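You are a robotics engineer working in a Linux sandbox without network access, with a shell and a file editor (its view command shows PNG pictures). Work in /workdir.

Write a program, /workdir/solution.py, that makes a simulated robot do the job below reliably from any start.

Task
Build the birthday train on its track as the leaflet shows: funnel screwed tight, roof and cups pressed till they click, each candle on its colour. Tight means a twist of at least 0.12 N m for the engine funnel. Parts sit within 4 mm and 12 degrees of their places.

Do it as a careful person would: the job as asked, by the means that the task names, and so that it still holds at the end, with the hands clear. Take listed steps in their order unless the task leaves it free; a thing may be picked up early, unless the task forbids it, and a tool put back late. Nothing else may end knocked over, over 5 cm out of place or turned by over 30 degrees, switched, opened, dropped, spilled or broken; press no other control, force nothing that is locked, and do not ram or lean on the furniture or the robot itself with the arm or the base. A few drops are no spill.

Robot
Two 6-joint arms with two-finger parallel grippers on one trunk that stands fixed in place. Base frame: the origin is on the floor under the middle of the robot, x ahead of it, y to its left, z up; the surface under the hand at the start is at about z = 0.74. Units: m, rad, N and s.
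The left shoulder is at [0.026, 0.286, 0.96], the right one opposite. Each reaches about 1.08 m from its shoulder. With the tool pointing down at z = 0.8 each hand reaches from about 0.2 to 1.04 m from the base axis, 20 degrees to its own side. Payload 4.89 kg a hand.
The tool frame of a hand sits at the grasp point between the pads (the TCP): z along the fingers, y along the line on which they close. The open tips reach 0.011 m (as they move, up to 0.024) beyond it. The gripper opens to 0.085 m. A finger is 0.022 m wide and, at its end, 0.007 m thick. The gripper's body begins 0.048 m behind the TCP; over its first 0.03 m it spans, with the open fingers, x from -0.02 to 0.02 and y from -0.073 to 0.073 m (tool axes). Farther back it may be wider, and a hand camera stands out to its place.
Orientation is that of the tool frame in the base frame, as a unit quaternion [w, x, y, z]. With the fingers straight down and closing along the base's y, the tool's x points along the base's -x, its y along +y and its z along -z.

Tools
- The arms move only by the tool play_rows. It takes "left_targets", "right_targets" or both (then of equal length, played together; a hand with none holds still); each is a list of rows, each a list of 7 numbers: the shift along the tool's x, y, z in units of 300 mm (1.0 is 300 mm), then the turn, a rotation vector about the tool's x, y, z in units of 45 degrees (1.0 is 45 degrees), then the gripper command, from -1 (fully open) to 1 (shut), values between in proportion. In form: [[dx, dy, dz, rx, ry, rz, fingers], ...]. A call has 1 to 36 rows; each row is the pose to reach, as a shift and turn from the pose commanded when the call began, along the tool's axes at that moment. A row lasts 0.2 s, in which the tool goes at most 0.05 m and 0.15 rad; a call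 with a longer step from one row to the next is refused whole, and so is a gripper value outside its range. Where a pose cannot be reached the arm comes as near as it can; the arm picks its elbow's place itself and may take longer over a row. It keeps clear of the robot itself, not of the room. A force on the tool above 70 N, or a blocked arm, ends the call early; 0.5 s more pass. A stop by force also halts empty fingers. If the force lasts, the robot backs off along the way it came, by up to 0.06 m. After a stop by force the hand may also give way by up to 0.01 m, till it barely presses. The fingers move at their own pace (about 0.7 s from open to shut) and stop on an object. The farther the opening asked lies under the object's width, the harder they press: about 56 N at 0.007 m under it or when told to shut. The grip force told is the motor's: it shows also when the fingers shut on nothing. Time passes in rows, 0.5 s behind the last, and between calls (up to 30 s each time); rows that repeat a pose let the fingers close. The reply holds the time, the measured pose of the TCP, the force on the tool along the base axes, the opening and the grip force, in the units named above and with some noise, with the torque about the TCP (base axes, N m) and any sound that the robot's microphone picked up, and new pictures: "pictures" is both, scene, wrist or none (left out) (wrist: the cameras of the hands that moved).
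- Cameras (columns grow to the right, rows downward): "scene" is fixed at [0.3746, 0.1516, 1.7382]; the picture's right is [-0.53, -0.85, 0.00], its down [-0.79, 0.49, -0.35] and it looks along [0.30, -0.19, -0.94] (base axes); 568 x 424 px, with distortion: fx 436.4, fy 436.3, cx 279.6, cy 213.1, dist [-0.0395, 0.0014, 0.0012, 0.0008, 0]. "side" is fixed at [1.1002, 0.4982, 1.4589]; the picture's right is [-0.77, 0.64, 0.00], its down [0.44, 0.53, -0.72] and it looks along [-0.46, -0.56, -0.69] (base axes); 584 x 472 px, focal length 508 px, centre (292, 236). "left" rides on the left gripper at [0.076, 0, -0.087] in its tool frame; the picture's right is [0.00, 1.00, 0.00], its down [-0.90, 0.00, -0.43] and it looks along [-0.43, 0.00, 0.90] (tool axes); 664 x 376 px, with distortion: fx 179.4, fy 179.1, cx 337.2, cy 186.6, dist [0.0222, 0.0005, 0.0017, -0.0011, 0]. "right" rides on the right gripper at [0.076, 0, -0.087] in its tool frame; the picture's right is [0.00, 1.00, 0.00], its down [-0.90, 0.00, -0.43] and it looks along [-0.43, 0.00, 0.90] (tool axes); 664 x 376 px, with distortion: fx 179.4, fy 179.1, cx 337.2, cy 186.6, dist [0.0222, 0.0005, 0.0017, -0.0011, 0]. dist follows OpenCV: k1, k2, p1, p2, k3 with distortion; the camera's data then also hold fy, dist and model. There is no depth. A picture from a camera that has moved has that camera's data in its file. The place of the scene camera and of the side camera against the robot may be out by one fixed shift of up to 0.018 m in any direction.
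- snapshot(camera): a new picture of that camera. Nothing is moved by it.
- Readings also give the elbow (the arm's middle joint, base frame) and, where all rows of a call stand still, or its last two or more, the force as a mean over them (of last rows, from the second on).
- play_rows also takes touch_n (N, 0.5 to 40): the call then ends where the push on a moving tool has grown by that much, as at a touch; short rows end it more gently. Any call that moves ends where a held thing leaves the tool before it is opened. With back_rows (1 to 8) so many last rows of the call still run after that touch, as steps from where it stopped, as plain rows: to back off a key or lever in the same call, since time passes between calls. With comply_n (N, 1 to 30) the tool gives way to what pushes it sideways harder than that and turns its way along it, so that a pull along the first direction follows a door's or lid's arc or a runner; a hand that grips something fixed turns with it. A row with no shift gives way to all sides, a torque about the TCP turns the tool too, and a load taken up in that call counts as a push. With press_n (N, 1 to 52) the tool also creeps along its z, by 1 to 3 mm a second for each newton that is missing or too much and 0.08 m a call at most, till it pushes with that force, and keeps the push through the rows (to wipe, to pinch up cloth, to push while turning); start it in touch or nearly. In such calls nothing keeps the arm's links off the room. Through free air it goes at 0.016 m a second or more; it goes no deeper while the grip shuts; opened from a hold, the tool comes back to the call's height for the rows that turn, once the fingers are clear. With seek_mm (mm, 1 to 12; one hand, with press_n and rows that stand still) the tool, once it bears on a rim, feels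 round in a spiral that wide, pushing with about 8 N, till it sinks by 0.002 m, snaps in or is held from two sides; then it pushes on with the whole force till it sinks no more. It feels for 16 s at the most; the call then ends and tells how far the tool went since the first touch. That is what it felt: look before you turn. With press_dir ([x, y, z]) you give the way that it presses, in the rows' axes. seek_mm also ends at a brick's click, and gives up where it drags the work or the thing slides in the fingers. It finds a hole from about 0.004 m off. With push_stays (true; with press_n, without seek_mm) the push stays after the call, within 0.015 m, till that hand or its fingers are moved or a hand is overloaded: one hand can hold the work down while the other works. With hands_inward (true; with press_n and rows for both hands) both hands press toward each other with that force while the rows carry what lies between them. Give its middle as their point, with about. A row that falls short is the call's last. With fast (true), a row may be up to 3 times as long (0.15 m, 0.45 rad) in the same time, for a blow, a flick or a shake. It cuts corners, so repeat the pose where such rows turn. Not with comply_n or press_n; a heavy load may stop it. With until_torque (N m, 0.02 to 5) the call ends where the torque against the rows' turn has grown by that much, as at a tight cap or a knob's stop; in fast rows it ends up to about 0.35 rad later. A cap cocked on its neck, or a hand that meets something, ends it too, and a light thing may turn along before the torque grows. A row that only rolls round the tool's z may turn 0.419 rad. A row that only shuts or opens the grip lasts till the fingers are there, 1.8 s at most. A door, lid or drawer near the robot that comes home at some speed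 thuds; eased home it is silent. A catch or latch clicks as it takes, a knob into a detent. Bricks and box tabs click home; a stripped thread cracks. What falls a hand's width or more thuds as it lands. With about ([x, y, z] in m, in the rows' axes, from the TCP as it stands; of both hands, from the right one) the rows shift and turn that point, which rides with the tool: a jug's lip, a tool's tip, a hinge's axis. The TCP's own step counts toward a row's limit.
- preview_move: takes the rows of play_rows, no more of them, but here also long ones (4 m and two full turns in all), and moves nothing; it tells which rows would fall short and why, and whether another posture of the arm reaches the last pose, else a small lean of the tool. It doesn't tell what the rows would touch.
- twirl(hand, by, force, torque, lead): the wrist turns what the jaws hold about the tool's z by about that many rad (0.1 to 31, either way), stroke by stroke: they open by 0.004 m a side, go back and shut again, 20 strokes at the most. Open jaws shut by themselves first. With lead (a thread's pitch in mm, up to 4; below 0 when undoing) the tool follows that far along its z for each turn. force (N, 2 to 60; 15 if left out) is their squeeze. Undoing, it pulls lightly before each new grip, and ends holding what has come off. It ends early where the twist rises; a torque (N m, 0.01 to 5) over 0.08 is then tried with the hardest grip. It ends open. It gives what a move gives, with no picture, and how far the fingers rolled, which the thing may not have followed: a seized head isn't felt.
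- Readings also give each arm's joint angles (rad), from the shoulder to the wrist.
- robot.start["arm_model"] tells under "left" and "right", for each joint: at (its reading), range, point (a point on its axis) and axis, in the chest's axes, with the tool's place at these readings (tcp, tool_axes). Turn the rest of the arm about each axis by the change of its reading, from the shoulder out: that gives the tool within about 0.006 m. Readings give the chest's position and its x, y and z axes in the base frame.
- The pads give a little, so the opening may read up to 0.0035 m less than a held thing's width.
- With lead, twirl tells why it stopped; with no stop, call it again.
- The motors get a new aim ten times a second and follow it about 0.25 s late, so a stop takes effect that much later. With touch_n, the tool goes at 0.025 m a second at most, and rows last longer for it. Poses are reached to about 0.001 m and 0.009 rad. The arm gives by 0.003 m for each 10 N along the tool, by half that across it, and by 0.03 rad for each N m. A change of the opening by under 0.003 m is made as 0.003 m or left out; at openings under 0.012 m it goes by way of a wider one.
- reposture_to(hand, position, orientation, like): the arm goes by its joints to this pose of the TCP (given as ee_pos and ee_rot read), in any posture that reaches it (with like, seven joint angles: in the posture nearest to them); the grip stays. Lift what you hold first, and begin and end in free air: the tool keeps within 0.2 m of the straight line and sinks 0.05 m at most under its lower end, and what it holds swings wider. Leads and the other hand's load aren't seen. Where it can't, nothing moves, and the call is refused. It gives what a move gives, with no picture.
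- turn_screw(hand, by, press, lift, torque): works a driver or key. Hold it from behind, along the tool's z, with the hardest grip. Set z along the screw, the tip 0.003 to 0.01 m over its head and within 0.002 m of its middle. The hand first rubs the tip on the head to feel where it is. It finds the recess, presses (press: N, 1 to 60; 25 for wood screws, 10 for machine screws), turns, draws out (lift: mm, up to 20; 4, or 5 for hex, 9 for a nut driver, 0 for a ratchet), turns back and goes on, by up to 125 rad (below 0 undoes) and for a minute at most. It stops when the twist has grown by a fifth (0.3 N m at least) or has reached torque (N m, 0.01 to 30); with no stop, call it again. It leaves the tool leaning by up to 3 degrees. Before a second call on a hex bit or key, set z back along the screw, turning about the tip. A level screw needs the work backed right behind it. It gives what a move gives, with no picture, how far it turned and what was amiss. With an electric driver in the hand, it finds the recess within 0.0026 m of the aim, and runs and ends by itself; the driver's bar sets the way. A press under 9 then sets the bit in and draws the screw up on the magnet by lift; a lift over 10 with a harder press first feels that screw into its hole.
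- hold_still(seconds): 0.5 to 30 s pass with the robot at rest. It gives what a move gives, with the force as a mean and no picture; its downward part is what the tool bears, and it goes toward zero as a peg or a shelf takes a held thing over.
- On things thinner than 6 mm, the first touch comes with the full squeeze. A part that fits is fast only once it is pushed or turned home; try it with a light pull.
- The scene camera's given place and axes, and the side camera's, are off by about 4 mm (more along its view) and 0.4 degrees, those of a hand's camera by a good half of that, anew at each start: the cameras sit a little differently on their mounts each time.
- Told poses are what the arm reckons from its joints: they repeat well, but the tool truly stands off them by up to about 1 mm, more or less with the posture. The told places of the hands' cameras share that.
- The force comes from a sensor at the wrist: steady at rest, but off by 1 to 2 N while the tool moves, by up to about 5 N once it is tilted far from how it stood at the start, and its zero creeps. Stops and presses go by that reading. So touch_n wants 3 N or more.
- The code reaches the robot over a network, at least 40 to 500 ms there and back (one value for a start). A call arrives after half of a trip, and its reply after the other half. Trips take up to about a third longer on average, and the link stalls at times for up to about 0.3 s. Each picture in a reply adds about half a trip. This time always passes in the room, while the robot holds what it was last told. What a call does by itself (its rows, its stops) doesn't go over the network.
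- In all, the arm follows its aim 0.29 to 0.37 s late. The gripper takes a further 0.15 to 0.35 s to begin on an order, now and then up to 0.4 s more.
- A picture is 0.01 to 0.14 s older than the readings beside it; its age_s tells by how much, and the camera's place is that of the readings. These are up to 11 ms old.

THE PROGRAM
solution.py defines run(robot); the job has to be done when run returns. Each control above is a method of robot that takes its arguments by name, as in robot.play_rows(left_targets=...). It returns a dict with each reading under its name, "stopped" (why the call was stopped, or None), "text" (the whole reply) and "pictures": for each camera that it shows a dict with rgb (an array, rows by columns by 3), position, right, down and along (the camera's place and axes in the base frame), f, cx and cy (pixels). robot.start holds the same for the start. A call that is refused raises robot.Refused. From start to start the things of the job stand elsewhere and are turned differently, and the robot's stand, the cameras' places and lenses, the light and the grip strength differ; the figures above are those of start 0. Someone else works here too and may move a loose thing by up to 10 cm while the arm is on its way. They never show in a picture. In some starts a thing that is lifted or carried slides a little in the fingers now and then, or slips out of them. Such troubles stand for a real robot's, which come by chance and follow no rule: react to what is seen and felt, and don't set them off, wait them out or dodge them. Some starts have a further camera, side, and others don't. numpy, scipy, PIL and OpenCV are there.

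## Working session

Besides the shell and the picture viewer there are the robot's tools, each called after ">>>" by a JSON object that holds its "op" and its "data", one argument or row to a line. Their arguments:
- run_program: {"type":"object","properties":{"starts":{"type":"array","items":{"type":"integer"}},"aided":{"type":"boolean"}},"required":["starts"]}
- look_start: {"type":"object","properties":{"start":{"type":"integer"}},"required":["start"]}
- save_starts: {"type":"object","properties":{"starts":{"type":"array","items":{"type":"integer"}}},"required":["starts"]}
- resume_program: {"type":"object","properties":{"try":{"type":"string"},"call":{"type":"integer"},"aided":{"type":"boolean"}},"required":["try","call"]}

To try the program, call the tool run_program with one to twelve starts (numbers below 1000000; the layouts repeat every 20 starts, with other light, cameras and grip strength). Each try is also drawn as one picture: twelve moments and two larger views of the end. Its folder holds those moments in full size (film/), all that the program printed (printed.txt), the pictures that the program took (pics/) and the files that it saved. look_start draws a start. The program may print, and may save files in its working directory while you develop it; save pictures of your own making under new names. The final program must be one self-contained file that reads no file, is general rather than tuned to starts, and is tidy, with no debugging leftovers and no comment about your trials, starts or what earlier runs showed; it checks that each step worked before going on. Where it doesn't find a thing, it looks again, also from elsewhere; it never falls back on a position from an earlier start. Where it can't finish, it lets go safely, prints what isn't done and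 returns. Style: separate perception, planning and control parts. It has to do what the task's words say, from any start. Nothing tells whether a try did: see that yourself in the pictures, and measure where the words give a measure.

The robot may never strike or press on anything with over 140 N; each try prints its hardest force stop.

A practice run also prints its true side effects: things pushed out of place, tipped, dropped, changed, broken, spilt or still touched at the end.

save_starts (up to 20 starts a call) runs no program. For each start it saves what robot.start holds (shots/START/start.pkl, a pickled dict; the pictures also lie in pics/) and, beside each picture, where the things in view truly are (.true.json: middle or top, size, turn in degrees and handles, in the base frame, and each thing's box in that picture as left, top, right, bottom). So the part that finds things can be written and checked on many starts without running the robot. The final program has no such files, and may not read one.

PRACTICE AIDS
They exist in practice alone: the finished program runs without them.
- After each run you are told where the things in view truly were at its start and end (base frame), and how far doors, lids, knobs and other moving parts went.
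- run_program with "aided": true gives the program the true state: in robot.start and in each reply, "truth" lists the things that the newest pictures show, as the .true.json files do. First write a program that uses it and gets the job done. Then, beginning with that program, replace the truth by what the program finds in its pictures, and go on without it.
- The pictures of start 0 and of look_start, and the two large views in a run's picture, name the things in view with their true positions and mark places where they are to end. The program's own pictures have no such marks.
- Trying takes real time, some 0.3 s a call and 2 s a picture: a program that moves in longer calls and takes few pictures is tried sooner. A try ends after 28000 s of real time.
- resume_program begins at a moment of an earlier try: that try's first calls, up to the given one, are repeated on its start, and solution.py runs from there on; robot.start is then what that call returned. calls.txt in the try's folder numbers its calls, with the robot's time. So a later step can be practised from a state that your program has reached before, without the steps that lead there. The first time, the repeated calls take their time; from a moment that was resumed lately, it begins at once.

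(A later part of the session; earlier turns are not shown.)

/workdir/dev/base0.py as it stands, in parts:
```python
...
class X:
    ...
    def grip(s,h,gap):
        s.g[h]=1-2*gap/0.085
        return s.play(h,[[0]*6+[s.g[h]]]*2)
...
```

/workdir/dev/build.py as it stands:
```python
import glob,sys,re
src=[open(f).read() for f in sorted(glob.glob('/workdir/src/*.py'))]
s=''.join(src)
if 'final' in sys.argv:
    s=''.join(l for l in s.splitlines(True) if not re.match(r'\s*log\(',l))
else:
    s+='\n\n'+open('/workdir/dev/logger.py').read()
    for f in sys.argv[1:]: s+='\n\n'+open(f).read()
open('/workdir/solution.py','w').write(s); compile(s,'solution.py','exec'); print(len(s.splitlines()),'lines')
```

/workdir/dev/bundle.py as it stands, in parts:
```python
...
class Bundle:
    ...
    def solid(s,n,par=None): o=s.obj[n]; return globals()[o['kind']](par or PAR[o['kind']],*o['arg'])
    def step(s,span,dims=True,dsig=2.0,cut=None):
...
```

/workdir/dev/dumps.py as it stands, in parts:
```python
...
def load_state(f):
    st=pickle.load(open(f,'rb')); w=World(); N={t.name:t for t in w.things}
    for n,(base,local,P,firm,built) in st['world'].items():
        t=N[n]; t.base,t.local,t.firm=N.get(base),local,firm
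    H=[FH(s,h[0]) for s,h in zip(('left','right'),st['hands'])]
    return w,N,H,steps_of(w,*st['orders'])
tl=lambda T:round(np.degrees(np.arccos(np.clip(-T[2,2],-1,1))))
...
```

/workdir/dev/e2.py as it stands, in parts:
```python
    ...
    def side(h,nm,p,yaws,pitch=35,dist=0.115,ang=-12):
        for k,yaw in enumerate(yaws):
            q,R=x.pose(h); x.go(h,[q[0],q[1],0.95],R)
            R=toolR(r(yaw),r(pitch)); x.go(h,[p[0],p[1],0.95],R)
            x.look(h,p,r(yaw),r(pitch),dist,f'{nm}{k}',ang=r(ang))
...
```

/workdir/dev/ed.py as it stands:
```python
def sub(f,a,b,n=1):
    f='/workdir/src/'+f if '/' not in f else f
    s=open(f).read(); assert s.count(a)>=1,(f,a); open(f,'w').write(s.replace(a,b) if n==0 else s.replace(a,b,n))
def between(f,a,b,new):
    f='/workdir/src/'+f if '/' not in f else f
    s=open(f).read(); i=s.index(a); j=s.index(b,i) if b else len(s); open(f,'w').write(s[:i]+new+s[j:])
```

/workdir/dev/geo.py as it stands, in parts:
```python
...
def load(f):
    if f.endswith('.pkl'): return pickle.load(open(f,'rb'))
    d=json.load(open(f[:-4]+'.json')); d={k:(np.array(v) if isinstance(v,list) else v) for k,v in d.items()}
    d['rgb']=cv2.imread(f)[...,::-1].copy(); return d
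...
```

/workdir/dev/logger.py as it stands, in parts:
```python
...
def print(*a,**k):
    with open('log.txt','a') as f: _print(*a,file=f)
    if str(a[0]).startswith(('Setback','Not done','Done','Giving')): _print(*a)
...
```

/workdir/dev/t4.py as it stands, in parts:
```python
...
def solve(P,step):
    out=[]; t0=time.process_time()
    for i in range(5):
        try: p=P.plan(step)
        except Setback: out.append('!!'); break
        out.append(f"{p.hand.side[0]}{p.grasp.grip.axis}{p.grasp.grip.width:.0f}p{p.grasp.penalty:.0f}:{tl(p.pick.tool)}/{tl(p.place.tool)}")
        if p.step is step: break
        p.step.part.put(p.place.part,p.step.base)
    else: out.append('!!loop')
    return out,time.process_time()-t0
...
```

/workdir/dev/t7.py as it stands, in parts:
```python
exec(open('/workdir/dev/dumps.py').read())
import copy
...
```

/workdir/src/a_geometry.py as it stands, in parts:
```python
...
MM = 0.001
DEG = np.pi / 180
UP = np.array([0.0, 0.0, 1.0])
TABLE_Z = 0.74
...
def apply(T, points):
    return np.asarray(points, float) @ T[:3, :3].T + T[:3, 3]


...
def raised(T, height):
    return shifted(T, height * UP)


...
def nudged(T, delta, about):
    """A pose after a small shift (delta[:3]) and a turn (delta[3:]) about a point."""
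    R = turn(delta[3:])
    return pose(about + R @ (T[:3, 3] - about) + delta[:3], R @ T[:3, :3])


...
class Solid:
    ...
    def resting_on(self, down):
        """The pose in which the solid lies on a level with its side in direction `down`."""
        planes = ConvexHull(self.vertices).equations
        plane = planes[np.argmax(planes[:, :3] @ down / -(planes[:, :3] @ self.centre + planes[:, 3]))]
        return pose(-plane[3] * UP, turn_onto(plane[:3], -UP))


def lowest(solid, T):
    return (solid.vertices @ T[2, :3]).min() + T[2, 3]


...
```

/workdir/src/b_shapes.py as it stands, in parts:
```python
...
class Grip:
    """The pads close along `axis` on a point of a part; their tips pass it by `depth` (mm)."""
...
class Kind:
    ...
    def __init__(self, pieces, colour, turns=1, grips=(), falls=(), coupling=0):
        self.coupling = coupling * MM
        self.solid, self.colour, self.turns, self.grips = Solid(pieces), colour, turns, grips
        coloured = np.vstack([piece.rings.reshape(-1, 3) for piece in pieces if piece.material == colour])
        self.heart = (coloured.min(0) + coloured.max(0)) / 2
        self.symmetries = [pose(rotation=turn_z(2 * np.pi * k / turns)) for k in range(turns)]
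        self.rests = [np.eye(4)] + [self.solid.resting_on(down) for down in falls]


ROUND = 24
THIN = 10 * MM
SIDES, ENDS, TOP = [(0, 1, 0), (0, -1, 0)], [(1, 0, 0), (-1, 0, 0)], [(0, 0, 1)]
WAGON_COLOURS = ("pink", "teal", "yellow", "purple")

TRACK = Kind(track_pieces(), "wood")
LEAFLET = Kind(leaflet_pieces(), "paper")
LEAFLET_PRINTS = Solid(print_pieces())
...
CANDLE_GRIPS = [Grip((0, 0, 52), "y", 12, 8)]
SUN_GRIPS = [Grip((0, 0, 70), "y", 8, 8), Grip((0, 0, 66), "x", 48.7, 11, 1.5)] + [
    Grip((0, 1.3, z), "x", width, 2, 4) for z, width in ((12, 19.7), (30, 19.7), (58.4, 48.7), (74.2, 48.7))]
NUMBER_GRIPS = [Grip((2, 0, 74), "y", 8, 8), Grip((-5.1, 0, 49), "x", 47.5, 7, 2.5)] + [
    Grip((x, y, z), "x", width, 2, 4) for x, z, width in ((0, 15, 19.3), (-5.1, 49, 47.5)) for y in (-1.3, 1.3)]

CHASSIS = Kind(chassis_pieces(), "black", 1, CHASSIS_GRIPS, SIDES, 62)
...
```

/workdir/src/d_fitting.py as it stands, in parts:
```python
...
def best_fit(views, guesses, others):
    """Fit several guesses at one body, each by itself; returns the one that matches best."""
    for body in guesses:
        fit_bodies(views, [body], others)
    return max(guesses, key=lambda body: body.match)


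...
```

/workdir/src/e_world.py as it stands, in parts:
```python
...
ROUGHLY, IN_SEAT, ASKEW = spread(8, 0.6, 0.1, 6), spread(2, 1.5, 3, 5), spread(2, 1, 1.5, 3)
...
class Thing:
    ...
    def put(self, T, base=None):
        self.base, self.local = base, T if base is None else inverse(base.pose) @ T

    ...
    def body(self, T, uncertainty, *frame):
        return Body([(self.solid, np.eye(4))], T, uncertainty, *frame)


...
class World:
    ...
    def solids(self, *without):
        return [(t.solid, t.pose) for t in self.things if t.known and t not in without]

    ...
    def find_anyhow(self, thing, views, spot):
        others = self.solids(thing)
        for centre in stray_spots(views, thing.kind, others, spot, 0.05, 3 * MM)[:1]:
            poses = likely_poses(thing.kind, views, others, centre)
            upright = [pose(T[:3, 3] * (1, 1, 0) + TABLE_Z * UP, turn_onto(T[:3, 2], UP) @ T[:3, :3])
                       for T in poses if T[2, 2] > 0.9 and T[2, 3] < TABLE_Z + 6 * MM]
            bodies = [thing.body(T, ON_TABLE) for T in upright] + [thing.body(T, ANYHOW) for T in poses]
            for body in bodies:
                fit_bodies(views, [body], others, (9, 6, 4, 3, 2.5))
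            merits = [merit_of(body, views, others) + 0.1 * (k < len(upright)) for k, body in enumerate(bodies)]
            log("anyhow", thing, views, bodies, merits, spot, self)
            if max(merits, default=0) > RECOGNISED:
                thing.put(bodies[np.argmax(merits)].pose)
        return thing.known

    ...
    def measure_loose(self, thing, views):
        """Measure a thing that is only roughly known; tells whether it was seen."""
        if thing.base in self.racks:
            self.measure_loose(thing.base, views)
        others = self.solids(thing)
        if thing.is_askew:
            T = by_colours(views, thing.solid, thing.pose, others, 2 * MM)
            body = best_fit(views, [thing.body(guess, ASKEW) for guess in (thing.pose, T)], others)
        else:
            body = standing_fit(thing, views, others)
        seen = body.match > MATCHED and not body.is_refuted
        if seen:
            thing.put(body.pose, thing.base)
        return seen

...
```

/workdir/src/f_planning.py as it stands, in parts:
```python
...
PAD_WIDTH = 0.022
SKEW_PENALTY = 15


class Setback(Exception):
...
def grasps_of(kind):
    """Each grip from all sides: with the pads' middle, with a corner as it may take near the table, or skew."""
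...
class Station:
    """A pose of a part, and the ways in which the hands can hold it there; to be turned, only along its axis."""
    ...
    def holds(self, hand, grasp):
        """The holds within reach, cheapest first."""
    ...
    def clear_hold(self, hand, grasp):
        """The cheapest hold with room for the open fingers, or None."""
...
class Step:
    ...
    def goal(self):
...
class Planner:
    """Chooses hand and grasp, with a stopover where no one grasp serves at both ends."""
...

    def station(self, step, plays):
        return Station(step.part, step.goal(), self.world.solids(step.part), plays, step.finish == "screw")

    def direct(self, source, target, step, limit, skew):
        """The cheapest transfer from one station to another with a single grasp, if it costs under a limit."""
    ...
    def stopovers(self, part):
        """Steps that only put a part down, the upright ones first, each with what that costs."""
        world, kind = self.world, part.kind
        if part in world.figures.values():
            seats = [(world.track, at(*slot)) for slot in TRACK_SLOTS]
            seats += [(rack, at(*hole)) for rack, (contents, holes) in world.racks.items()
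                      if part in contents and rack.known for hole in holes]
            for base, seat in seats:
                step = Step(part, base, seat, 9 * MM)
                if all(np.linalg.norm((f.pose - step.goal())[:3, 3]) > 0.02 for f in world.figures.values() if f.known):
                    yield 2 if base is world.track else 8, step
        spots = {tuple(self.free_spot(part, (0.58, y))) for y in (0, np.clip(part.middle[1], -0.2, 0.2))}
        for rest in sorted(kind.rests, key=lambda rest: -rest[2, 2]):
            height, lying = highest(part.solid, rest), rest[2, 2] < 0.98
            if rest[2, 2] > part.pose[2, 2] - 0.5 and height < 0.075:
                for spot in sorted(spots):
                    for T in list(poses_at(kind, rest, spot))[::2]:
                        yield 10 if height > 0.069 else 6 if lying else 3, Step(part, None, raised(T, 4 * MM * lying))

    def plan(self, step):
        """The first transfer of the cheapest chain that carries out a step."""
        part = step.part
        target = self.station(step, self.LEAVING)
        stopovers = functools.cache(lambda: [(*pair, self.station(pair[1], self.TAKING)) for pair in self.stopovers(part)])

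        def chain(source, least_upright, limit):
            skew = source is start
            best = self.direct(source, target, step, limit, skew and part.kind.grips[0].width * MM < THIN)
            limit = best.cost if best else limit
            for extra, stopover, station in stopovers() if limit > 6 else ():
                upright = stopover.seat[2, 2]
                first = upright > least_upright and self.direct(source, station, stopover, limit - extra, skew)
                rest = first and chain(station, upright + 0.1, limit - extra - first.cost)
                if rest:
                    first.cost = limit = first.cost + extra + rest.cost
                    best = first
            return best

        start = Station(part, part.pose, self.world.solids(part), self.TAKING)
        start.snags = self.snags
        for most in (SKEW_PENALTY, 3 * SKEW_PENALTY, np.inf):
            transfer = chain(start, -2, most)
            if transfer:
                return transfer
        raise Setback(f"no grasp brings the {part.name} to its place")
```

```bash
cd /workdir && cat src/c_vision.py src/d_fitting.py
```

```text
# =============================================================================
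# Perception: pictures, colours and model fitting
# =============================================================================

# Hue (degrees) with its tolerance, then the ranges of saturation and of brightness;
# colours are taken relative to the grey table top.
COLOURS = {
    "red": (356, 10, 0.50, 1.00, 0.25, 1.70),
    "pink": (328, 12, 0.28, 0.70, 0.55, 1.90),
    "purple": (268, 14, 0.35, 0.85, 0.35, 1.60),
    "blue": (212, 10, 0.45, 1.00, 0.25, 1.50),
    "teal": (177, 10, 0.45, 1.00, 0.25, 1.40),
    "green": (132, 14, 0.33, 1.00, 0.25, 1.30),
    "yellow": (46, 5, 0.65, 1.00, 0.50, 1.90),
    "brass": (41, 11, 0.55, 1.00, 0.25, 1.80),
    "orange": (25, 5, 0.72, 1.00, 0.45, 1.90),
    "wood": (34, 6, 0.36, 0.72, 0.35, 1.70),
    "groove": (34, 7, 0.36, 0.80, 0.15, 1.30),
    "maple": (40, 7, 0.25, 0.62, 0.40, 1.70),
    "paper": (0, 180, 0.00, 0.18, 0.65, 2.20),
    "print": (0, 180, 0.33, 1.00, 0.10, 1.60),
    "cream": (50, 25, 0.08, 0.35, 0.60, 1.90),
    "white": (0, 180, 0.00, 0.22, 0.70, 2.20),
    "steel": (0, 180, 0.00, 0.30, 0.40, 1.70),
    "black": (0, 180, 0.00, 0.30, 0.00, 0.50),
    "table": (0, 180, 0.00, 0.14, 0.55, 1.30),
    HOLE: (0, 180, 0.00, 1.00, 0.00, 0.50),
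}
PALE = ("paper", "cream", "white", "steel", HOLE)
IN_SHADOW = np.array([1, 1, 1, 1.1, 0.35, 1])
TABLE_AREA = (0.25, -0.70), (1.20, 0.60)
EDGE_NOISE = 1.0


def to_hsv(rgb):
    hsv = cv2.cvtColor(np.ascontiguousarray(rgb, np.float32).reshape(-1, 1, 3), cv2.COLOR_RGB2HSV)
    return hsv.reshape(rgb.shape)


def likeness(hsv, limits):
    """How well colours fit rows of COLOURS, from 0 to 1."""
    hue, tolerance, s0, s1, v0, v1 = np.moveaxis(np.asarray(limits, np.float32), -1, 0)
    h, s, v = np.moveaxis(hsv, -1, 0)
    chroma = s * v
    miss = (np.maximum(np.abs(wrap(h - hue, 360)) - tolerance, 0) / (3 + 1 / (chroma + 0.05))) ** 2
    miss += (np.maximum(np.maximum(s0 - s, s - s1), 0) / (0.05 + 0.02 / (v + 0.05))) ** 2
    miss += (np.maximum(np.maximum(v0 - v, v - v1), 0) / 0.07) ** 2
    return np.exp(-miss / 2)


def limits_of(materials):
    names, index = np.unique(materials, return_inverse=True)
    return np.array([COLOURS[name or "table"] for name in names], np.float32)[index]


class View:
    """A picture with its camera; `blockers` are (solid, pose) pairs that ride in front of it."""

    def __init__(self, picture, camera, blockers=()):
        self.camera, self.blockers = camera, list(blockers)
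        self.focal = np.array([picture["f"], picture.get("fy", picture["f"])], float)
        self.middle = np.array([picture["cx"], picture["cy"]], float)
        self.dist = np.array(picture.get("dist", np.zeros(5)), float)
        rgb = np.asarray(picture["rgb"], np.float32)
        self.size = np.array(rgb.shape[1::-1])
        self.rgb = rgb / self.table_colour(rgb)
        self.maps = {}

    def table_colour(self, rgb):
        """The commonest light grey among the pixels that look at the table top."""
        pixels = np.mgrid[0:self.size[0]:6, 0:self.size[1]:6].reshape(2, -1).T
        colours = cv2.blur(rgb, (5, 5))[pixels[:, 1], pixels[:, 0]]
        rays = self.rays(pixels)
        spots = self.on_level(pixels, TABLE_Z)
        grey = (np.ptp(colours, axis=1) < 0.25 * colours.max(1)) & (colours.max(1) > 60)
        on_table = grey & (rays[:, 2] < -0.6) & (np.abs(spots[:, :2] - (0.7, 0)) < 0.5).all(1)
        return np.median(colours[on_table if on_table.sum() > 50 else grey | ~grey.any()], axis=0)

    def project(self, points):
        local = apply(inverse(self.camera), points)
        xy = np.clip(local[..., :2] / np.maximum(local[..., 2:], 1e-4), -3, 3)
        x, y = xy[..., 0], xy[..., 1]
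        k1, k2, p1, p2, k3 = self.dist
        r2 = x * x + y * y
        radial = 1 + r2 * (k1 + r2 * (k2 + r2 * k3))
        bent = np.stack([x * radial + 2 * p1 * x * y + p2 * (r2 + 2 * x * x),
                         y * radial + p1 * (r2 + 2 * y * y) + 2 * p2 * x * y], -1)
        return bent * self.focal + self.middle

    def rays(self, pixels):
        flat = (np.asarray(pixels, float).reshape(-1, 1, 2) - self.middle) / self.focal
        xy = cv2.undistortPoints(flat, np.eye(3), self.dist).reshape(-1, 2)
        return unit(np.column_stack([xy, np.ones(len(xy))])) @ self.camera[:3, :3].T

    def on_level(self, pixels, z):
        rays = self.rays(pixels)
        return self.camera[:3, 3] + rays * ((z - self.camera[2, 3]) / np.minimum(rays[:, 2:], -1e-3))

    def contains(self, pixels, margin=3):
        return ((pixels > margin) & (pixels < self.size - 1 - margin)).all(-1)

    def sample(self, image, pixels):
        grid = pixels.reshape(len(pixels), -1, 2).astype(np.float32)
        values = cv2.remap(image, grid, None, cv2.INTER_LINEAR, borderMode=cv2.BORDER_REPLICATE)
        return values.reshape(pixels.shape[:-1] + image.shape[2:])

    def colour_map(self, material):
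        if "hsv" not in self.maps:
            self.maps["hsv"] = to_hsv(cv2.GaussianBlur(self.rgb, (0, 0), 0.7))
        if material not in self.maps:
            self.maps[material] = likeness(self.maps["hsv"], COLOURS[material]).astype(np.float32)
        return self.maps[material]

    def cast(self, solid, T, rays):
        return solid.cast(apply(inverse(T), self.camera[:3, 3]), rays @ T[:3, :3])

    def first_hit(self, things, rays):
        """Distance and material of the nearest of several (solid, pose) pairs along each ray."""
        depth, material = np.full(len(rays), np.inf), np.full(len(rays), "", "U8")
        for solid, T in things:
            d, m, _ = self.cast(solid, T, rays)
            material = np.where(d < depth, m, material)
            depth = np.minimum(depth, d)
        return depth, material


@dataclass
class Edges:
    """Points on the edges of a solid that a view should show, with the materials on both sides."""
    points: np.ndarray
    across: np.ndarray
    sides: np.ndarray


def visible_edges(view, solid, T, others=(), focus=None, most=300, clear=1.8):
    eye = apply(inverse(T), view.camera[:3, 3])
    facing = [((eye - solid.starts) * n).sum(1) > 0 for n in (solid.left, solid.right)]
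    index = np.flatnonzero((facing[0] != facing[1]) | (solid.sharp & (facing[0] | solid.edge_of_hole)))
    a, b = solid.starts[index], solid.ends[index]
    length = np.linalg.norm(view.project(apply(T, a)) - view.project(apply(T, b)), axis=1)
    length = np.minimum(length, 60 + np.minimum(length, 600) / 4)
    marks = np.arange(0.5, length.sum(), max(1.5, length.sum() / (3 * most)))
    ends = np.cumsum(length)
    k = np.searchsorted(ends, marks)
    share = 1 - (ends[k] - marks) / length[k]
    points = a[k] + share[:, None] * (b - a)[k]
    pixels = view.project(apply(T, points))
    along = unit(view.project(apply(T, points + 0.1 * MM * unit(b - a)[k])) - pixels)
    across = along[:, ::-1] * (1, -1)
    wanted = focus is None or np.linalg.norm(apply(T, points) - focus, axis=1) < 0.11
    keep = np.flatnonzero(view.contains(pixels, 6) & wanted & ((apply(T, points) - view.camera[:3, 3]) @ view.camera[:3, 2] > 0.05))
    if not len(keep):
        return Edges(points[keep], across[keep], np.zeros((0, 2), "U8"))
    steps = np.array([-clear, -0.3, 0.3, clear])
    rays = view.rays(pixels[keep, None] + steps[:, None] * across[keep, None])
    depth, material, normal = view.cast(solid, T, rays)
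    other_depth, other_material = view.first_hit(list(others) + view.blockers, rays)
    distance = np.linalg.norm(points[keep] - eye, axis=1)[:, None]
    hidden = (other_depth.reshape(-1, 4) < distance - 1.5 * MM).any(1)
    behind = other_depth < depth - 1.5 * MM
    material = np.where(behind, other_material, material).reshape(-1, 4)
    normal = np.where(behind[:, None], 0, normal).reshape(-1, 4, 3)
    in_front = (depth.reshape(-1, 4)[:, 1:3] > 0.99 * distance).any(1)
    agree = (normal[:, :-1] * normal[:, 1:]).sum(2)
    crease = (agree[:, 1] < 0.85) & (agree[:, [0, 2]] > 0.9).all(1) & (material[:, 1] != HOLE)
    clean = (material[:, 0] == material[:, 1]) & (material[:, 2] == material[:, 3])
    good = in_front & ~hidden & clean & ((material[:, 1] != material[:, 2]) | crease)
    keep = keep[good]
    return Edges(points[keep], across[keep], material[good, 1:3])


def find_edges(view, edges, T, span):
    """Where the picture shows each edge point, searched across it, and the weight of that find."""
    pixels = view.project(apply(T, edges.points))
    steps = np.arange(-span - 2, span + 2.01, 0.5)
    line = pixels[:, None] + steps[:, None] * edges.across[:, None]
    along = edges.across[:, None, ::-1] * (0.8, -0.8)
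    profile = sum(view.sample(view.rgb, line + k * along) for k in (-1, 0, 1)) / 3
    profile = cv2.GaussianBlur(profile, (5, 1), 1.0)
    contrast = np.linalg.norm(profile[:, 5:-3] - profile[:, 3:-5], axis=2)
    hsv = to_hsv(profile)
    beside = hsv[:, :-8], hsv[:, 8:]
    limits = [limits_of(edges.sides[:, k])[:, None] * IN_SHADOW for k in (0, 1)]
    score = contrast * np.exp(-(steps[4:-4] / span) ** 2)
    for k in (0, 1):
        fits = likeness(beside[k], limits[k])
        unknown = (edges.sides[:, k] == "")[:, None]
        score *= 0.02 + np.where(unknown, np.maximum(fits, 1 - likeness(beside[k], limits[1 - k])), fits)
        shaded = np.isin(edges.sides[:, k], (HOLE, "groove"))[:, None]
        score *= ~shaded | (beside[k][..., 2] < beside[1 - k][..., 2])
    peak = (contrast[:, 1:-1] >= contrast[:, :-2]) & (contrast[:, 1:-1] > contrast[:, 2:])
    score = score[:, 1:-1] * peak
    best = score.argmax(1)
    rows = np.arange(len(best))
    before, top, after = (contrast[rows, best + k] for k in range(3))
    offset = steps[5:-5][best] + 0.25 * np.clip((after - before) / (2 * top - before - after + 1e-9), -1, 1)
    strength = score[rows, best] * np.exp((offset / span) ** 2)
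    weight = strength ** 2 / (strength ** 2 + 0.1 ** 2)
    weight *= np.where(edges.sides[:, 0] == edges.sides[:, 1], 0.4, 1.0)
    return pixels + offset[:, None] * edges.across, weight


def edge_equations(view, edges, T, about, span):
    """How far the found edges lie off the model's, with the rates for the thing and for the camera."""
    found, weight = find_edges(view, edges, T, span)
    points = apply(T, edges.points)
    pixels = view.project(points[:, None] + np.vstack([np.zeros(3), 0.01 * MM * np.eye(3)]))
    miss = ((found - pixels[:, 0]) * edges.across).sum(1)
    rate = ((pixels[:, 1:] - pixels[:, :1]) * edges.across[:, None]).sum(2) / (0.01 * MM)
    by_thing = np.hstack([rate, np.cross(points - about, rate)])
    by_camera = -np.hstack([rate, np.cross(points - view.camera[:3, 3], rate)]) @ np.kron(np.eye(2), view.camera[:3, :3])
    return miss, weight / (1 + (4 * miss / span) ** 2) ** 2, by_thing, by_camera


@dataclass
class Body:
    """Solids that move as one, each with its pose in the body, and how well the pose is known."""
    members: list
    pose: np.ndarray
    spread: np.ndarray
    axes: np.ndarray = field(default_factory=lambda: np.eye(3))
    focus: np.ndarray = None
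    confirmed: np.ndarray = None
    expected: np.ndarray = None

    @property
    def match(self):
        """The share of its outline that the views confirm."""
        return self.confirmed.sum() / (self.expected.sum() + 5)

    @property
    def is_refuted(self):
        """Whether any view speaks against it; what a view hardly shows is not refuted."""
        return (self.confirmed < 0.33 * (self.expected - 25)).any()

    def placed(self):
        return [(solid, self.pose @ T) for solid, T in self.members]


def spread(shift_mm, height_mm, tilt_deg, yaw_deg):
    return np.array([shift_mm * MM] * 2 + [height_mm * MM] + [tilt_deg * DEG] * 2 + [yaw_deg * DEG])


def fit_bodies(views, bodies, others, spans=(6, 4, 3, 2.5), camera_spread=None):
    """Move the bodies until their edges meet those in the views; may also find the camera's error."""
    priors = [np.kron(np.eye(2), b.axes) @ np.diag(b.spread ** -2.0) @ np.kron(np.eye(2), b.axes.T) for b in bodies]
    priors.append(np.diag((np.full(6, 1e-9) if camera_spread is None else camera_spread) ** -2.0))
    prior, state = block_diag(*priors), np.zeros(6 * len(priors))
    first_poses, first_cameras = [b.pose for b in bodies], [v.camera for v in views]
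    pivots = [apply(b.pose, b.members[0][0].centre) if b.focus is None else b.focus for b in bodies]
    for span in spans:
        sightings = list(body_edges(views, bodies, others))
        for _ in range(2):
            normal, slope = prior.copy(), -prior @ state
            hits = np.zeros((len(bodies), len(views), 2))
            for b, v, T, edges in sightings:
                miss, weight, by_thing, by_camera = edge_equations(views[v], edges, bodies[b].pose @ T, pivots[b], span)
                index = np.r_[6 * b:6 * b + 6, -6:0]
                rates = np.hstack([by_thing, by_camera])
                normal[np.ix_(index, index)] += rates.T @ (rates * weight[:, None]) / EDGE_NOISE ** 2
                slope[index] += rates.T @ (weight * miss) / EDGE_NOISE ** 2
                outline = edges.sides[:, 0] != edges.sides[:, 1]
                tolerance = np.maximum(0.9, 0.6 * MM * np.linalg.norm(by_thing[:, :3], axis=1))
                hits[b, v] += (outline & (weight > 0.03) & (np.abs(miss) < tolerance)).sum(), outline.sum()
            state = state + np.linalg.solve(normal, slope)
            for b, body in enumerate(bodies):
                body.pose = nudged(first_poses[b], state[6 * b:6 * b + 6], pivots[b])
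                body.confirmed, body.expected = hits[b].T
            error = pose(state[-6:-3], turn(state[-3:]))
            for view, camera in zip(views, first_cameras):
                view.camera = camera @ error
    return error


def best_fit(views, guesses, others):
    """Fit several guesses at one body, each by itself; returns the one that matches best."""
    for body in guesses:
        fit_bodies(views, [body], others)
    return max(guesses, key=lambda body: body.match)


def body_edges(views, bodies, others):
    placed = [member for body in bodies for member in body.placed()]
    count = itertools.count()
    for b, body in enumerate(bodies):
        for solid, T in body.members:
            k = next(count)
            for v, view in enumerate(views):
                edges = visible_edges(view, solid, body.pose @ T, placed[:k] + placed[k + 1:] + list(others), body.focus)
                if len(edges.points) > 3:
                    yield b, v, T, edges


class Pattern:
    """Points that views show of a solid, and points just round it, to be scored at nearby poses.

    With `alone`, points count only where no other thing could account for the colour.
    """

    def __init__(self, views, solid, T, others=(), cells=26, alone=False):
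        self.pose, self.centre = T, apply(T, solid.centre)
        self.groups, self.visible, self.area = [], 0.0, 0.0
        for view in views:
            self.add(view, solid, list(others) + view.blockers, cells, alone)
        self.visible /= len(views)

    def add(self, view, solid, others, cells, alone):
        corners = view.project(apply(self.pose, solid.vertices))
        low, high = corners.min(0), corners.max(0)
        if (high < 0).any() or (low > view.size).any() or (high - low > 2 * view.size.max()).any():
            return
        step = max(np.sqrt(np.prod(high - low)) / cells, 0.9)
        rim = max(2, round(2.5 / step))
        grid = np.stack(np.meshgrid(*(np.arange(a - rim * step, b + (rim + 1) * step, step) for a, b in zip(low, high))), -1)
        pixels = grid.reshape(-1, 2)
        rays = view.rays(pixels)
        depth, material, _ = view.cast(solid, self.pose, rays)
        inside = np.isfinite(depth)
        if not inside.any():
            return
        other_depth, other_material = view.first_hit(others, rays)
        shown = inside & view.contains(pixels) & (np.isinf(other_depth) if alone else other_depth > depth - 2 * MM)
        self.visible += shown.sum() / inside.sum()
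        self.area += shown.sum() * step ** 2
        gap, nearest = distance_transform_edt(~inside.reshape(grid.shape[:2]), return_indices=True)
        nearest, gap = np.ravel_multi_index(nearest, grid.shape[:2]).ravel(), gap.ravel()
        plain = np.isinf(other_depth) if alone else (other_material != material[nearest]) & (other_depth > depth[nearest])
        around = (gap > 1.2 / step) & (gap <= rim) & plain & view.contains(pixels) & shown[nearest]
        points = view.camera[:3, 3] + rays * depth[nearest, None]
        for name in np.unique(material[shown]):
            self.groups.append((view, name, points[shown & (material == name)],
                                points[around & (material[nearest] == name) & (name not in PALE)]))

    def scores(self, moves):
        """The score, up to 1, after each of some (shift, turn) moves."""
        total, weights, spill, around = np.zeros(len(moves)), 1e-9, np.zeros(len(moves)), 5
        turns = Rotation.from_rotvec(moves[:, 3:]).as_matrix()
        for view, name, inner, outer in self.groups:
            points = (np.vstack([inner, outer]) - self.centre) @ turns.transpose(0, 2, 1) + self.centre + moves[:, None, :3]
            fits = view.sample(view.colour_map(name), view.project(points))
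            weight = len(inner) ** 0.5 * (0.4 if name in PALE else 1)
            total, weights = total + weight * fits[:, :len(inner)].mean(1), weights + weight
            spill, around = spill + fits[:, len(inner):].sum(1), around + len(outer)
        return total / weights - 0.7 * spill / around

    def score(self):
        return self.scores(np.zeros((1, 6)))[0]

    def climb(self, steps, rounds):
        """The best (score, pose) found by trying sums of the given steps, ever finer."""
        signs = np.array(list(itertools.product((0, -1, 1), repeat=len(steps))))
        trials = signs[np.count_nonzero(signs, 1) <= (3 if len(steps) == 3 else 2)] @ steps
        move, best = np.zeros(6), 0.0
        for _ in range(rounds):
            scores = self.scores(move + trials)
            k = scores.argmax()
            move, best = move + trials[k], scores[k]
            if k == 0:
                trials = trials / 2
        return best, nudged(self.pose, move, self.centre)


def sliding_steps(shift, angle):
    return np.array([[shift, 0, 0, 0, 0, 0], [0, shift, 0, 0, 0, 0], [0, 0, 0, 0, 0, angle]])


def by_colours(views, solid, T, others, shift=4 * MM):
    """A pose slid and turned until the solid's colours best meet those in the views."""
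    angle = min(shift / solid.radius, 1.5 * DEG * shift / MM)
    return Pattern(views, solid, T, others).climb(sliding_steps(shift, angle), 8)[1]


def best_match(solid, guesses, others):
    """The best (score, pose) of a solid on the table, from rough (view, pose) guesses."""
    steps = sliding_steps(min(solid.radius / 4, 0.02), 8 * DEG)
    found = [(0.0, T, view) for view, T in guesses]
    for keep, rounds, scale, cells in ((len(found), 3, 1, 18), (10, 8, 0.6, 26), (4, 8, 0.25, 34)):
        free = ((Pattern([view], solid, T, others, cells, alone=True), view) for _, T, view in found
                if rounds == 3 or not touches(solid, raised(T, 1 * MM), others, -5 * MM))
        found = [(*p.climb(scale * steps, rounds), view) for p, view in itertools.islice(free, keep) if p.visible > 0.5]
        found.sort(key=lambda match: -match[0])
    return found[0][:2] if found else (0.0, None)


def blobs(view, kind, others):
    """Spots on the table where an unexplained patch of a kind's colour is about as large as it."""
    mask = (view.colour_map(kind.colour) > 0.45).astype(np.uint8)
    mask = cv2.morphologyEx(mask, cv2.MORPH_CLOSE, np.ones((3, 3), np.uint8))
    rows, columns = np.nonzero(mask[::2, ::2])
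    if not len(rows):
        return []
    pixels = 2 * np.column_stack([columns, rows])
    level = TABLE_Z + (kind.solid.high - kind.solid.low).min() / 2
    free = on_table(view.on_level(pixels, level))
    if free.any():
        free[free] = np.isinf(view.first_hit(list(others) + view.blockers, view.rays(pixels[free]))[0])
    mask = np.zeros_like(mask[::2, ::2])
    mask[rows[free], columns[free]] = 1
    _, _, stats, centres = cv2.connectedComponentsWithStats(mask)
    spots = []
    for area, centre in zip(4 * stats[1:, cv2.CC_STAT_AREA], 2 * centres[1:]):
        spot = view.on_level(centre[None], level)[0]
        sight = spot - view.camera[:3, 3]
        scale = view.focal[0] / (sight @ view.camera[:3, 2])
        if 0.08 < area / (np.median(kind.solid.high - kind.solid.low) * 2 * kind.solid.radius * scale ** 2) < 3:
            spots.append(spot)
    return spots


def on_table(points):
    return ((points[..., :2] > TABLE_AREA[0]) & (points[..., :2] < TABLE_AREA[1])).all(-1)


def poses_at(kind, rest, spot):
    """A kind in one of its resting poses with its middle over a spot, at all headings."""
    turns = kind.turns if abs(rest[2, 2]) > 0.99 else 1
    for yaw in np.arange(0, 360 / turns, 22.5) * DEG:
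        T = pose((0, 0, TABLE_Z), turn_z(yaw)) @ rest
        yield shifted(T, (spot - apply(T, kind.solid.centre)) * (1, 1, 0))


def stray_colour(view, colour, others):
    """At half size: a colour where no known solid accounts for it, where the view can tell, and its depths."""
    shown = view.colour_map(colour)[::2, ::2]
    pixels = 2 * np.indices(shown.shape)[::-1].reshape(2, -1).T
    depth, material = (a.reshape(shown.shape) for a in view.first_hit(others + view.blockers, view.rays(pixels)))
    explained = np.zeros_like(shown)
    for name in set(np.unique(material)) - {""}:
        near = cv2.dilate((material == name).astype(np.float32), np.ones((5, 5)))
        anything = name in (colour, "paper") or (colour == "black" and name in (HOLE, "groove"))
        explained = np.maximum(explained, near * (1 if anything else view.colour_map(name)[::2, ::2]))
    return np.dstack([shown * (1 - explained), 1 - shown * explained, np.minimum(depth, 9)]).astype(np.float32)


def stray_spots(views, kind, others, middle, reach, cell):
    """Points within reach of a middle where views agree on stray colour of a kind, the clearest first."""
    axes = [np.arange(c - reach, c + reach, cell) for c in middle[:2]] + [TABLE_Z + np.arange(cell / 2, 0.09, cell)]
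    points = np.stack(np.meshgrid(*axes, indexing="ij"), -1)
    votes, voters = np.zeros((2, *points.shape[:3]))
    for view in views:
        pixels = view.project(points)
        stray, sure, depth = np.moveaxis(view.sample(stray_colour(view, kind.colour, others), pixels / 2), -1, 0)
        sight = points - view.camera[:3, 3]
        in_sight = view.contains(pixels) & (depth > np.linalg.norm(sight, axis=-1) - cell) & (sight[..., 2] < 0)
        votes, voters = votes + in_sight * stray, voters + in_sight * sure
    away = np.linalg.norm(points[..., :2] - middle[:2], axis=-1) / reach
    filled = (votes / (voters + 0.5)) ** 3 * on_table(points) * np.exp((TABLE_Z - points[..., 2]) / 0.08 - away ** 2)
    spots = []
    while len(spots) < 4 and (density := gaussian_filter(filled, 6 * MM / cell)).max() > 0.015:
        peak = points.reshape(-1, 3)[density.argmax()]
        near = np.linalg.norm(points - peak, axis=-1) < 1.3 * kind.solid.radius + cell
        spots.append(np.average(points[near], 0, filled[near] + 1e-9))
        log("spot", spots[-1], density.max())
        filled[np.linalg.norm(points - spots[-1], axis=-1) < 1.3 * kind.solid.radius + cell] = filled[near] = 0
    return spots


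def attitudes(kind):
    """Rotations that cover all the ways in which a kind can lie."""
    count = 120 if kind.turns == ROUND else 36
    height, around = np.linspace(1, -1, count), np.arange(count) * np.pi * (3 - 5 ** 0.5)
    axes = np.column_stack([np.sqrt(1 - height ** 2) * np.cos(around), np.sqrt(1 - height ** 2) * np.sin(around), height])
    return [turn_onto(UP, axis) @ turn_z(spin * DEG) for axis in axes for spin in np.arange(0, 360 / kind.turns, 30)]


def distinct(kind, matches):
    """The (score, pose) matches, best first, without those that are much like a better one."""
    kept = []
    for score, T in sorted(matches, key=lambda match: -match[0]):
        twins = (T @ np.array(kind.symmetries))[:, :3, :3]
        if all((twins * other[:3, :3]).sum((1, 2)).max() < 1 + 2 * np.cos(20 * DEG) for _, other in kept):
            kept.append((score, T))
    return kept


def likely_poses(kind, views, others, spot):
    """The best few poses, in any attitude, of a kind whose colour shows round a spot."""
    others = [(solid, T) for solid, T in others if solid.is_near(apply(inverse(T), spot[None]), kind.solid.radius + 0.06)]
    steps = np.diag(np.repeat([4 * MM, 9 * DEG], 3))
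    found = [(0.0, pose(spot - R @ kind.heart, R)) for R in attitudes(kind)]
    for keep, rounds, scale, cells in ((len(found), 0, 1, 12), (80, 4, 1, 14), (24, 6, 0.7, 20), (10, 8, 0.4, 28)):
        above = (raised(T, max(TABLE_Z - lowest(kind.solid, T), 0)) for _, T in found[:keep])
        patterns = [p for p in (Pattern(views, kind.solid, T, others, cells) for T in above) if p.visible > 0.3]
        found = distinct(kind, [p.climb(scale * steps, rounds) if rounds else (p.score(), p.pose) for p in patterns])
    return [T for _, T in found]
```

```bash
cd /workdir && cp -r src old/v22 && cat > /tmp/e1.py <<'EOF'
exec(open('/workdir/dev/ed.py').read())
sub('b_shapes.py','''        self.rests = [np.eye(4)] + [self.solid.resting_on(down) for down in falls]
''','''        self.rests = [np.eye(4)] + [self.solid.resting_on(down) for down in falls]

    def settled(self, T, tolerance=3 * MM):
        """A pose that is nearly one of the rests on the table, made exactly so; any other is left as it is."""
        ups = [(T @ twin)[:3, :3] @ rest[2, :3] for twin in self.symmetries for rest in self.rests]
        up = max(ups, key=lambda up: up[2])
        level = nudged(T, np.r_[0, 0, 0, np.cross(up, UP)], apply(T, self.solid.centre))
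        height = lowest(self.solid, level) - TABLE_Z
        return raised(level, -height) if up[2] > np.cos(9 * DEG) and abs(height) < tolerance else T
''')
sub('b_shapes.py','''SUN_GRIPS = [Grip((0, 0, 70), "y", 8, 8), Grip((0, 0, 66), "x", 48.7, 11, 1.5)] + [
    Grip((0, 1.3, z), "x", width, 2, 4) for z, width in ((12, 19.7), (30, 19.7), (58.4, 48.7), (74.2, 48.7))]
NUMBER_GRIPS = [Grip((2, 0, 74), "y", 8, 8), Grip((-5.1, 0, 49), "x", 47.5, 7, 2.5)] + [
    Grip((x, y, z), "x", width, 2, 4) for x, z, width in ((0, 15, 19.3), (-5.1, 49, 47.5)) for y in (-1.3, 1.3)]
''','''SUN_GRIPS = [Grip((0, 0, 70), "y", 8, 8), Grip((0, 0, 66), "x", 48.7, 11, 1.5), Grip((0, 0, 45), "y", 8, 5, 3)] + [
    Grip((0, 1.3, z), "x", 19.7, 2, 4) for z in (12, 30)] + [Grip((0, 1.3, z), "x", 48.7, 2, 8) for z in (58.4, 74.2)]
NUMBER_GRIPS = [Grip((2, 0, 74), "y", 8, 8), Grip((-5.1, 0, 49), "x", 47.5, 7, 2.5)] + [
    Grip((x, 0, z), "y", 8, 4, 3) for x, z in ((-15, 54), (4, 52))] + [
    Grip((x, y, z), "x", width, 2, 4) for x, z, width in ((0, 15, 19.3), (-5.1, 49, 47.5)) for y in (-1.3, 1.3)]
''')
sub('e_world.py','''                thing.put(bodies[np.argmax(merits)].pose)''','''                thing.put(thing.kind.settled(bodies[np.argmax(merits)].pose))''')
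sub('e_world.py','''            body = best_fit(views, [thing.body(guess, ASKEW) for guess in (thing.pose, T)], others)
''','''            body = best_fit(views, [thing.body(guess, ASKEW) for guess in (thing.pose, T)], others)
            body.pose = thing.kind.settled(body.pose)
''')
sub('f_planning.py','''    def station(self, step, plays):
        return Station(step.part, step.goal(), self.world.solids(step.part), plays, step.finish == "screw")
''','''    def station(self, part, T, plays, turned=False):
        return Station(part, T, self.world.solids(part), plays, turned)

    def stations_of(self, stopover):
        """Where a part is let go at a stopover, and where it is taken up again."""
        part, T = stopover.part, stopover.goal()
        there = self.station(part, T, self.TAKING)
        return there, there if T[2, 2] > 0.98 else self.station(part, part.kind.settled(T, 2 * LYING_DROP), self.TAKING)
''')
sub('f_planning.py','''SKEW_PENALTY = 15
''','''SKEW_PENALTY = 15
LYING_DROP = 4 * MM
''')
sub('f_planning.py','raised(T, 4 * MM * lying)','raised(T, LYING_DROP * lying)')
sub('f_planning.py','''        target = self.station(step, self.LEAVING)
        stopovers = functools.cache(lambda: [(*pair, self.station(pair[1], self.TAKING)) for pair in self.stopovers(part)])
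''','''        target = self.station(part, step.goal(), self.LEAVING, step.finish == "screw")
        stopovers = functools.cache(lambda: [(*pair, *self.stations_of(pair[1])) for pair in self.stopovers(part)])
''')
sub('f_planning.py','''            for extra, stopover, station in stopovers() if limit > 6 else ():
                upright = stopover.seat[2, 2]
                first = upright > least_upright and self.direct(source, station, stopover, limit - extra, skew)
                rest = first and chain(station, upright + 0.1, limit - extra - first.cost)
''','''            for extra, stopover, arrival, departure in stopovers() if limit > 6 else ():
                upright = stopover.seat[2, 2]
                first = upright > least_upright and self.direct(source, arrival, stopover, limit - extra, skew)
                rest = first and chain(departure, upright + 0.1, limit - extra - first.cost)
''')
sub('f_planning.py','''        start = Station(part, part.pose, self.world.solids(part), self.TAKING)
''','''        start = self.station(part, part.pose, self.TAKING)
''')
sub('/workdir/dev/t4.py',"p.step.part.put(p.place.part,p.step.base)","p.step.part.put(p.place.part if p.step.base else p.step.part.kind.settled(p.place.part,.008),p.step.base)")
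EOF
python /tmp/e1.py && python dev/build.py && export OMP_NUM_THREADS=1 && (timeout 560 python dev/t4.py fall-v 1 40 17 18 > /tmp/f1.txt 2>&1 &  timeout 560 python dev/t4.py plain 1 1 > /tmp/p1.txt 2>&1; wait); cat /tmp/f1.txt | cut -c1-200; cat /tmp/p1.txt | cut -c1-260
```

```text
2383 lines
0 9 number 1 [-0.126 -0.039] [0.831 0.19  0.744] 122 ['!!'] 1.1
1 0 sun 1 [-0.086 -0.057] [0.801 0.22  0.744] -143 ['lx20p4:0/0', 'lx49p12:50/40'] 6.7
2 15 number 1 [-0.027 -0.165] [0.666 0.137 0.744] 165 ['!!'] 3.8
3 16 sun 1 [-0.003 -0.02 ] [0.876 0.142 0.744] -4 ['lx49p12:50/40'] 2.2
4 5 number 2 [ 0.073 -0.046] [0.874 0.055 0.744] 13 ['lx19p4:0/0', 'lx48p8:50/40', 'ly8p0:30/30'] 5.1
5 6 sun 1 [-0.109 -0.101] [0.88  0.249 0.744] 17 ['lx49p12:50/40'] 2.3
6 4 number 2 [-0.096 -0.058] [0.873 0.293 0.744] -123 ['!!'] 0.7
7 17 sun 1 [-0.039 -0.134] [0.793 0.274 0.744] -167 ['lx49p6:0/0', 'lx49p12:50/40'] 6.4
8 13 number 2 [ 0.032 -0.124] [0.731 0.282 0.744] 34 ['lx19p8:0/0', 'lx48p8:50/40', 'ly8p0:0/0'] 5.2
9 12 sun 1 [-0.081 -0.125] [0.796 0.177 0.744] 169 ['lx20p4:0/0', 'lx49p12:50/40'] 6.8
11 19 sun 1 [ 0.009 -0.025] [0.867 0.214 0.744] 8 ['!!'] 1.7
12 4 number 1 [-0.094 -0.057] [0.875 0.291 0.744] -116 ['!!'] 0.7
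13 5 sun 1 [ 0.02  -0.051] [0.869 0.108 0.744] 171 ['lx20p4:0/0', 'lx49p12:50/40'] 6.8
14 5 number 1 [ 0.163 -0.031] [ 0.888 -0.036  0.744] 2 ['!!'] 0.9
15 15 sun 1 [-0.067 -0.058] [0.768 0.188 0.744] 165 ['lx20p4:0/0', 'lx49p12:50/40'] 6.7
16 0 number 2 [-0.055  0.023] [0.885 0.2   0.744] -6 ['lx48p6:0/0', 'lx48p8:50/40', 'ly8p0:30/30'] 5.4
17 10 sun 1 [-0.043 -0.005] [0.855 0.211 0.744] 75 ['lx20p4:0/0', 'lx49p12:50/40'] 5.8
19 3 sun 1 [-0.075  0.018] [0.871 0.094 0.744] -40 ['lx49p6:0/0', 'lx49p12:50/40'] 7.2
25 7 sun 1 [ 0.074 -0.041] [0.87  0.064 0.744] -14 ['!!'] 2.0
26 11 number 1 [ 0.009 -0.107] [0.813 0.268 0.744] -11 ['!!'] 3.3
28 8 number 1 [-0.088 -0.007] [0.929 0.216 0.744] 13 ['!!'] 0.7
29 17 sun 1 [-0.071 -0.139] [0.79  0.306 0.744] 21 ['!!'] 2.0
31 9 sun 1 [-0.132  0.001] [0.871 0.197 0.744] 142 ['lx49p6:0/0', 'lx49p12:50/40'] 6.6
32 13 number 2 [ 0.054 -0.056] [0.798 0.257 0.744] 113 ['!!'] 1.0
33 10 sun 1 [-0.027 -0.014] [0.847 0.194 0.744] 139 ['lx20p8:30/30', 'lx49p12:50/40'] 7.0
34 0 number 2 [-0.082 -0.052] [0.806 0.217 0.744] 175 ['lx19p4:0/0', 'lx48p8:50/40', 'ly8p0:30/30'] 5.8
36 3 number 1 [-0.045  0.038] [0.893 0.065 0.744] -116 ['!!'] 3.1
38 15 number 2 [ 0.328 -0.038] [ 0.827 -0.203  0.744] 16 ['!!'] 1.0
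39 15 sun 1 [-0.052 -0.064] [0.764 0.172 0.744] -49 ['lx49p12:50/40'] 2.8
('number', np.int64(1)) n 7 ok 0 transfers 1.0 cpu 1.9 max 3.8
('number', np.int64(2)) n 7 ok 4 transfers 2.1 cpu 3.5 max 5.8
('sun', np.int64(1)) n 15 ok 12 transfers 1.6 cpu 4.9 max 7.2
0 3 ['cab ly34p0:20/20', 'number ly8p0:30/30']
1 1 ['number ly8p0:10/10']
2 1 ['number ry8p0:10/10']
3 1 ['number ly8p0:20/20']
4 1 ['pink candle ry12p0:10/10', 'number ly8p0:30/30']
5 1 ['number ly8p0:0/0>ry8p0:0/0', 'sun ly8p0:10/10']
6 2 ['cab ly34p0:10/10', 'funnel ly26p0:20/20>ly26p0:0/0', 'roof ly42p1:10/10', 'number ly8p0:50/50>rx48p2:20/20', 'sun lx49p2:20/20']
7 1 ['number ly8p0:30/30']
8 1 ['pink candle ry12p0:10/10', 'number ly8p0:30/30', 'sun ly8p0:10/10']
9 1 ['number ly8p0:30/30']
10 1 []
11 1 ['number ly8p0:0/0>ry8p0:30/30']
12 1 ['number ry8p0:10/10']
13 1 []
14 2 ['chassis ly10p2:10/10', 'cab ry34p0:10/10', 'boiler ly33p0:10/10', 'roof ly42p0:10/10', 'pink wagon ry47p0:30/30>ry47p0:0/0', 'number lx48p4:20/20>ry8p0:30/30', 'sun lx49p2:30/30']
15 1 ['teal wagon ly34p2:10/10']
16 1 ['number ly8p0:10/10']
17 1 ['boiler lx64p2:10/10>ly33p0:0/0', 'purple wagon ry34p2:10/10', 'number ly8p0:20/20']
18 2 ['cab ly34p0:14/10>ly34p0:0/0', 'funnel ly26p0:10/10>ly26p0:0/0', 'number ry8p0:10/10']
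19 1 ['number ly8p0:20/20']
```

```bash
cd /workdir && cat > dev/t8.py <<'EOF'
exec(open('/workdir/dev/dumps.py').read())
import matplotlib; matplotlib.use('Agg') if False else None
EOF
cat > dev/t8.py <<'EOF'
# why does a plan fail? top-down drawings and counts
exec(open('/workdir/dev/dumps.py').read())
fs=sorted(glob.glob(sys.argv[1])); ims=[]
for f in fs:
    sf,k,T=pickle.load(open(f,'rb')); w,N,H,steps=load_state(sf); P=Planner(w,H)
    for s in steps[:k]: s.part.put(s.goal(),s.base)
    s=steps[k]; t=s.part; t.put(T)
    st=P.station(t,T,P.TAKING); n=c=0; st0=Station(t,T,[],P.TAKING); c0=0; cl=[]
    for g in grasps_of(t.kind):
        for h in H:
            if st.holds(h,g) and g.is_sound:
                n+=1; a=st.clear_hold(h,g); c+=bool(a); c0+=bool(st0.clear_hold(h,g))
                if a: cl.append((h.side[0],g.grip.axis,g.grip.width,g.penalty,tl(a.tool)))
    print(f,t.name,'reach',n,'free',c0,'clear',c,cl[:3],flush=True)
    im=np.full((300,300,3),255,np.uint8); m=t.middle
    def px(p): return np.round(np.c_[150-(p[:,1]-m[1])*1000,150-(p[:,0]-m[0])*1000]).astype(np.int32)
    for o in w.things:
        if o.known:
            for pc in o.solid.pieces[:o.solid.count]:
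                cv2.polylines(im,[cv2.convexHull(px(apply(o.pose,pc.rings.reshape(-1,3))))],True,(0,0,255) if o is t else (90,90,90))
    cv2.putText(im,f.split('_')[-1]+' %.2f %.2f c%d'%(m[0],m[1],c),(5,15),0,.5,(0,0,0)); ims.append(im)
while len(ims)%5: ims.append(np.zeros_like(ims[0]))
cv2.imwrite('/tmp/why.png',np.vstack([np.hstack(ims[i:i+5]) for i in range(0,len(ims),5)]))
EOF
export OMP_NUM_THREADS=1; python dev/t8.py '/tmp/fail_fall-v_1_*.pkl'
```

```text
/tmp/fail_fall-v_1_0.pkl number reach 336 free 41 clear 0 []
/tmp/fail_fall-v_1_11.pkl sun reach 1576 free 97 clear 0 []
/tmp/fail_fall-v_1_12.pkl number reach 264 free 36 clear 0 []
/tmp/fail_fall-v_1_14.pkl number reach 358 free 47 clear 0 []
/tmp/fail_fall-v_1_2.pkl number reach 620 free 92 clear 28 [('l', 'x', 47.5, 4, 0), ('r', 'x', 47.5, 4, 0), ('l', 'x', 47.5, 4, 0)]
/tmp/fail_fall-v_1_25.pkl sun reach 1970 free 126 clear 0 []
/tmp/fail_fall-v_1_26.pkl number reach 484 free 61 clear 26 [('l', 'x', 19.3, 4, 0), ('l', 'x', 19.3, 4, 0), ('l', 'x', 47.5, 4, 0)]
/tmp/fail_fall-v_1_28.pkl number reach 214 free 37 clear 0 []
/tmp/fail_fall-v_1_29.pkl sun reach 1894 free 107 clear 0 []
/tmp/fail_fall-v_1_32.pkl number reach 387 free 47 clear 0 []
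/tmp/fail_fall-v_1_36.pkl number reach 259 free 25 clear 5 [('l', 'x', 19.3, 4, 0), ('l', 'x', 19.3, 8, 0), ('l', 'x', 19.3, 8, 0)]
/tmp/fail_fall-v_1_38.pkl number reach 518 free 65 clear 0 []
/tmp/fail_fall-v_1_6.pkl number reach 244 free 34 clear 0 []
```

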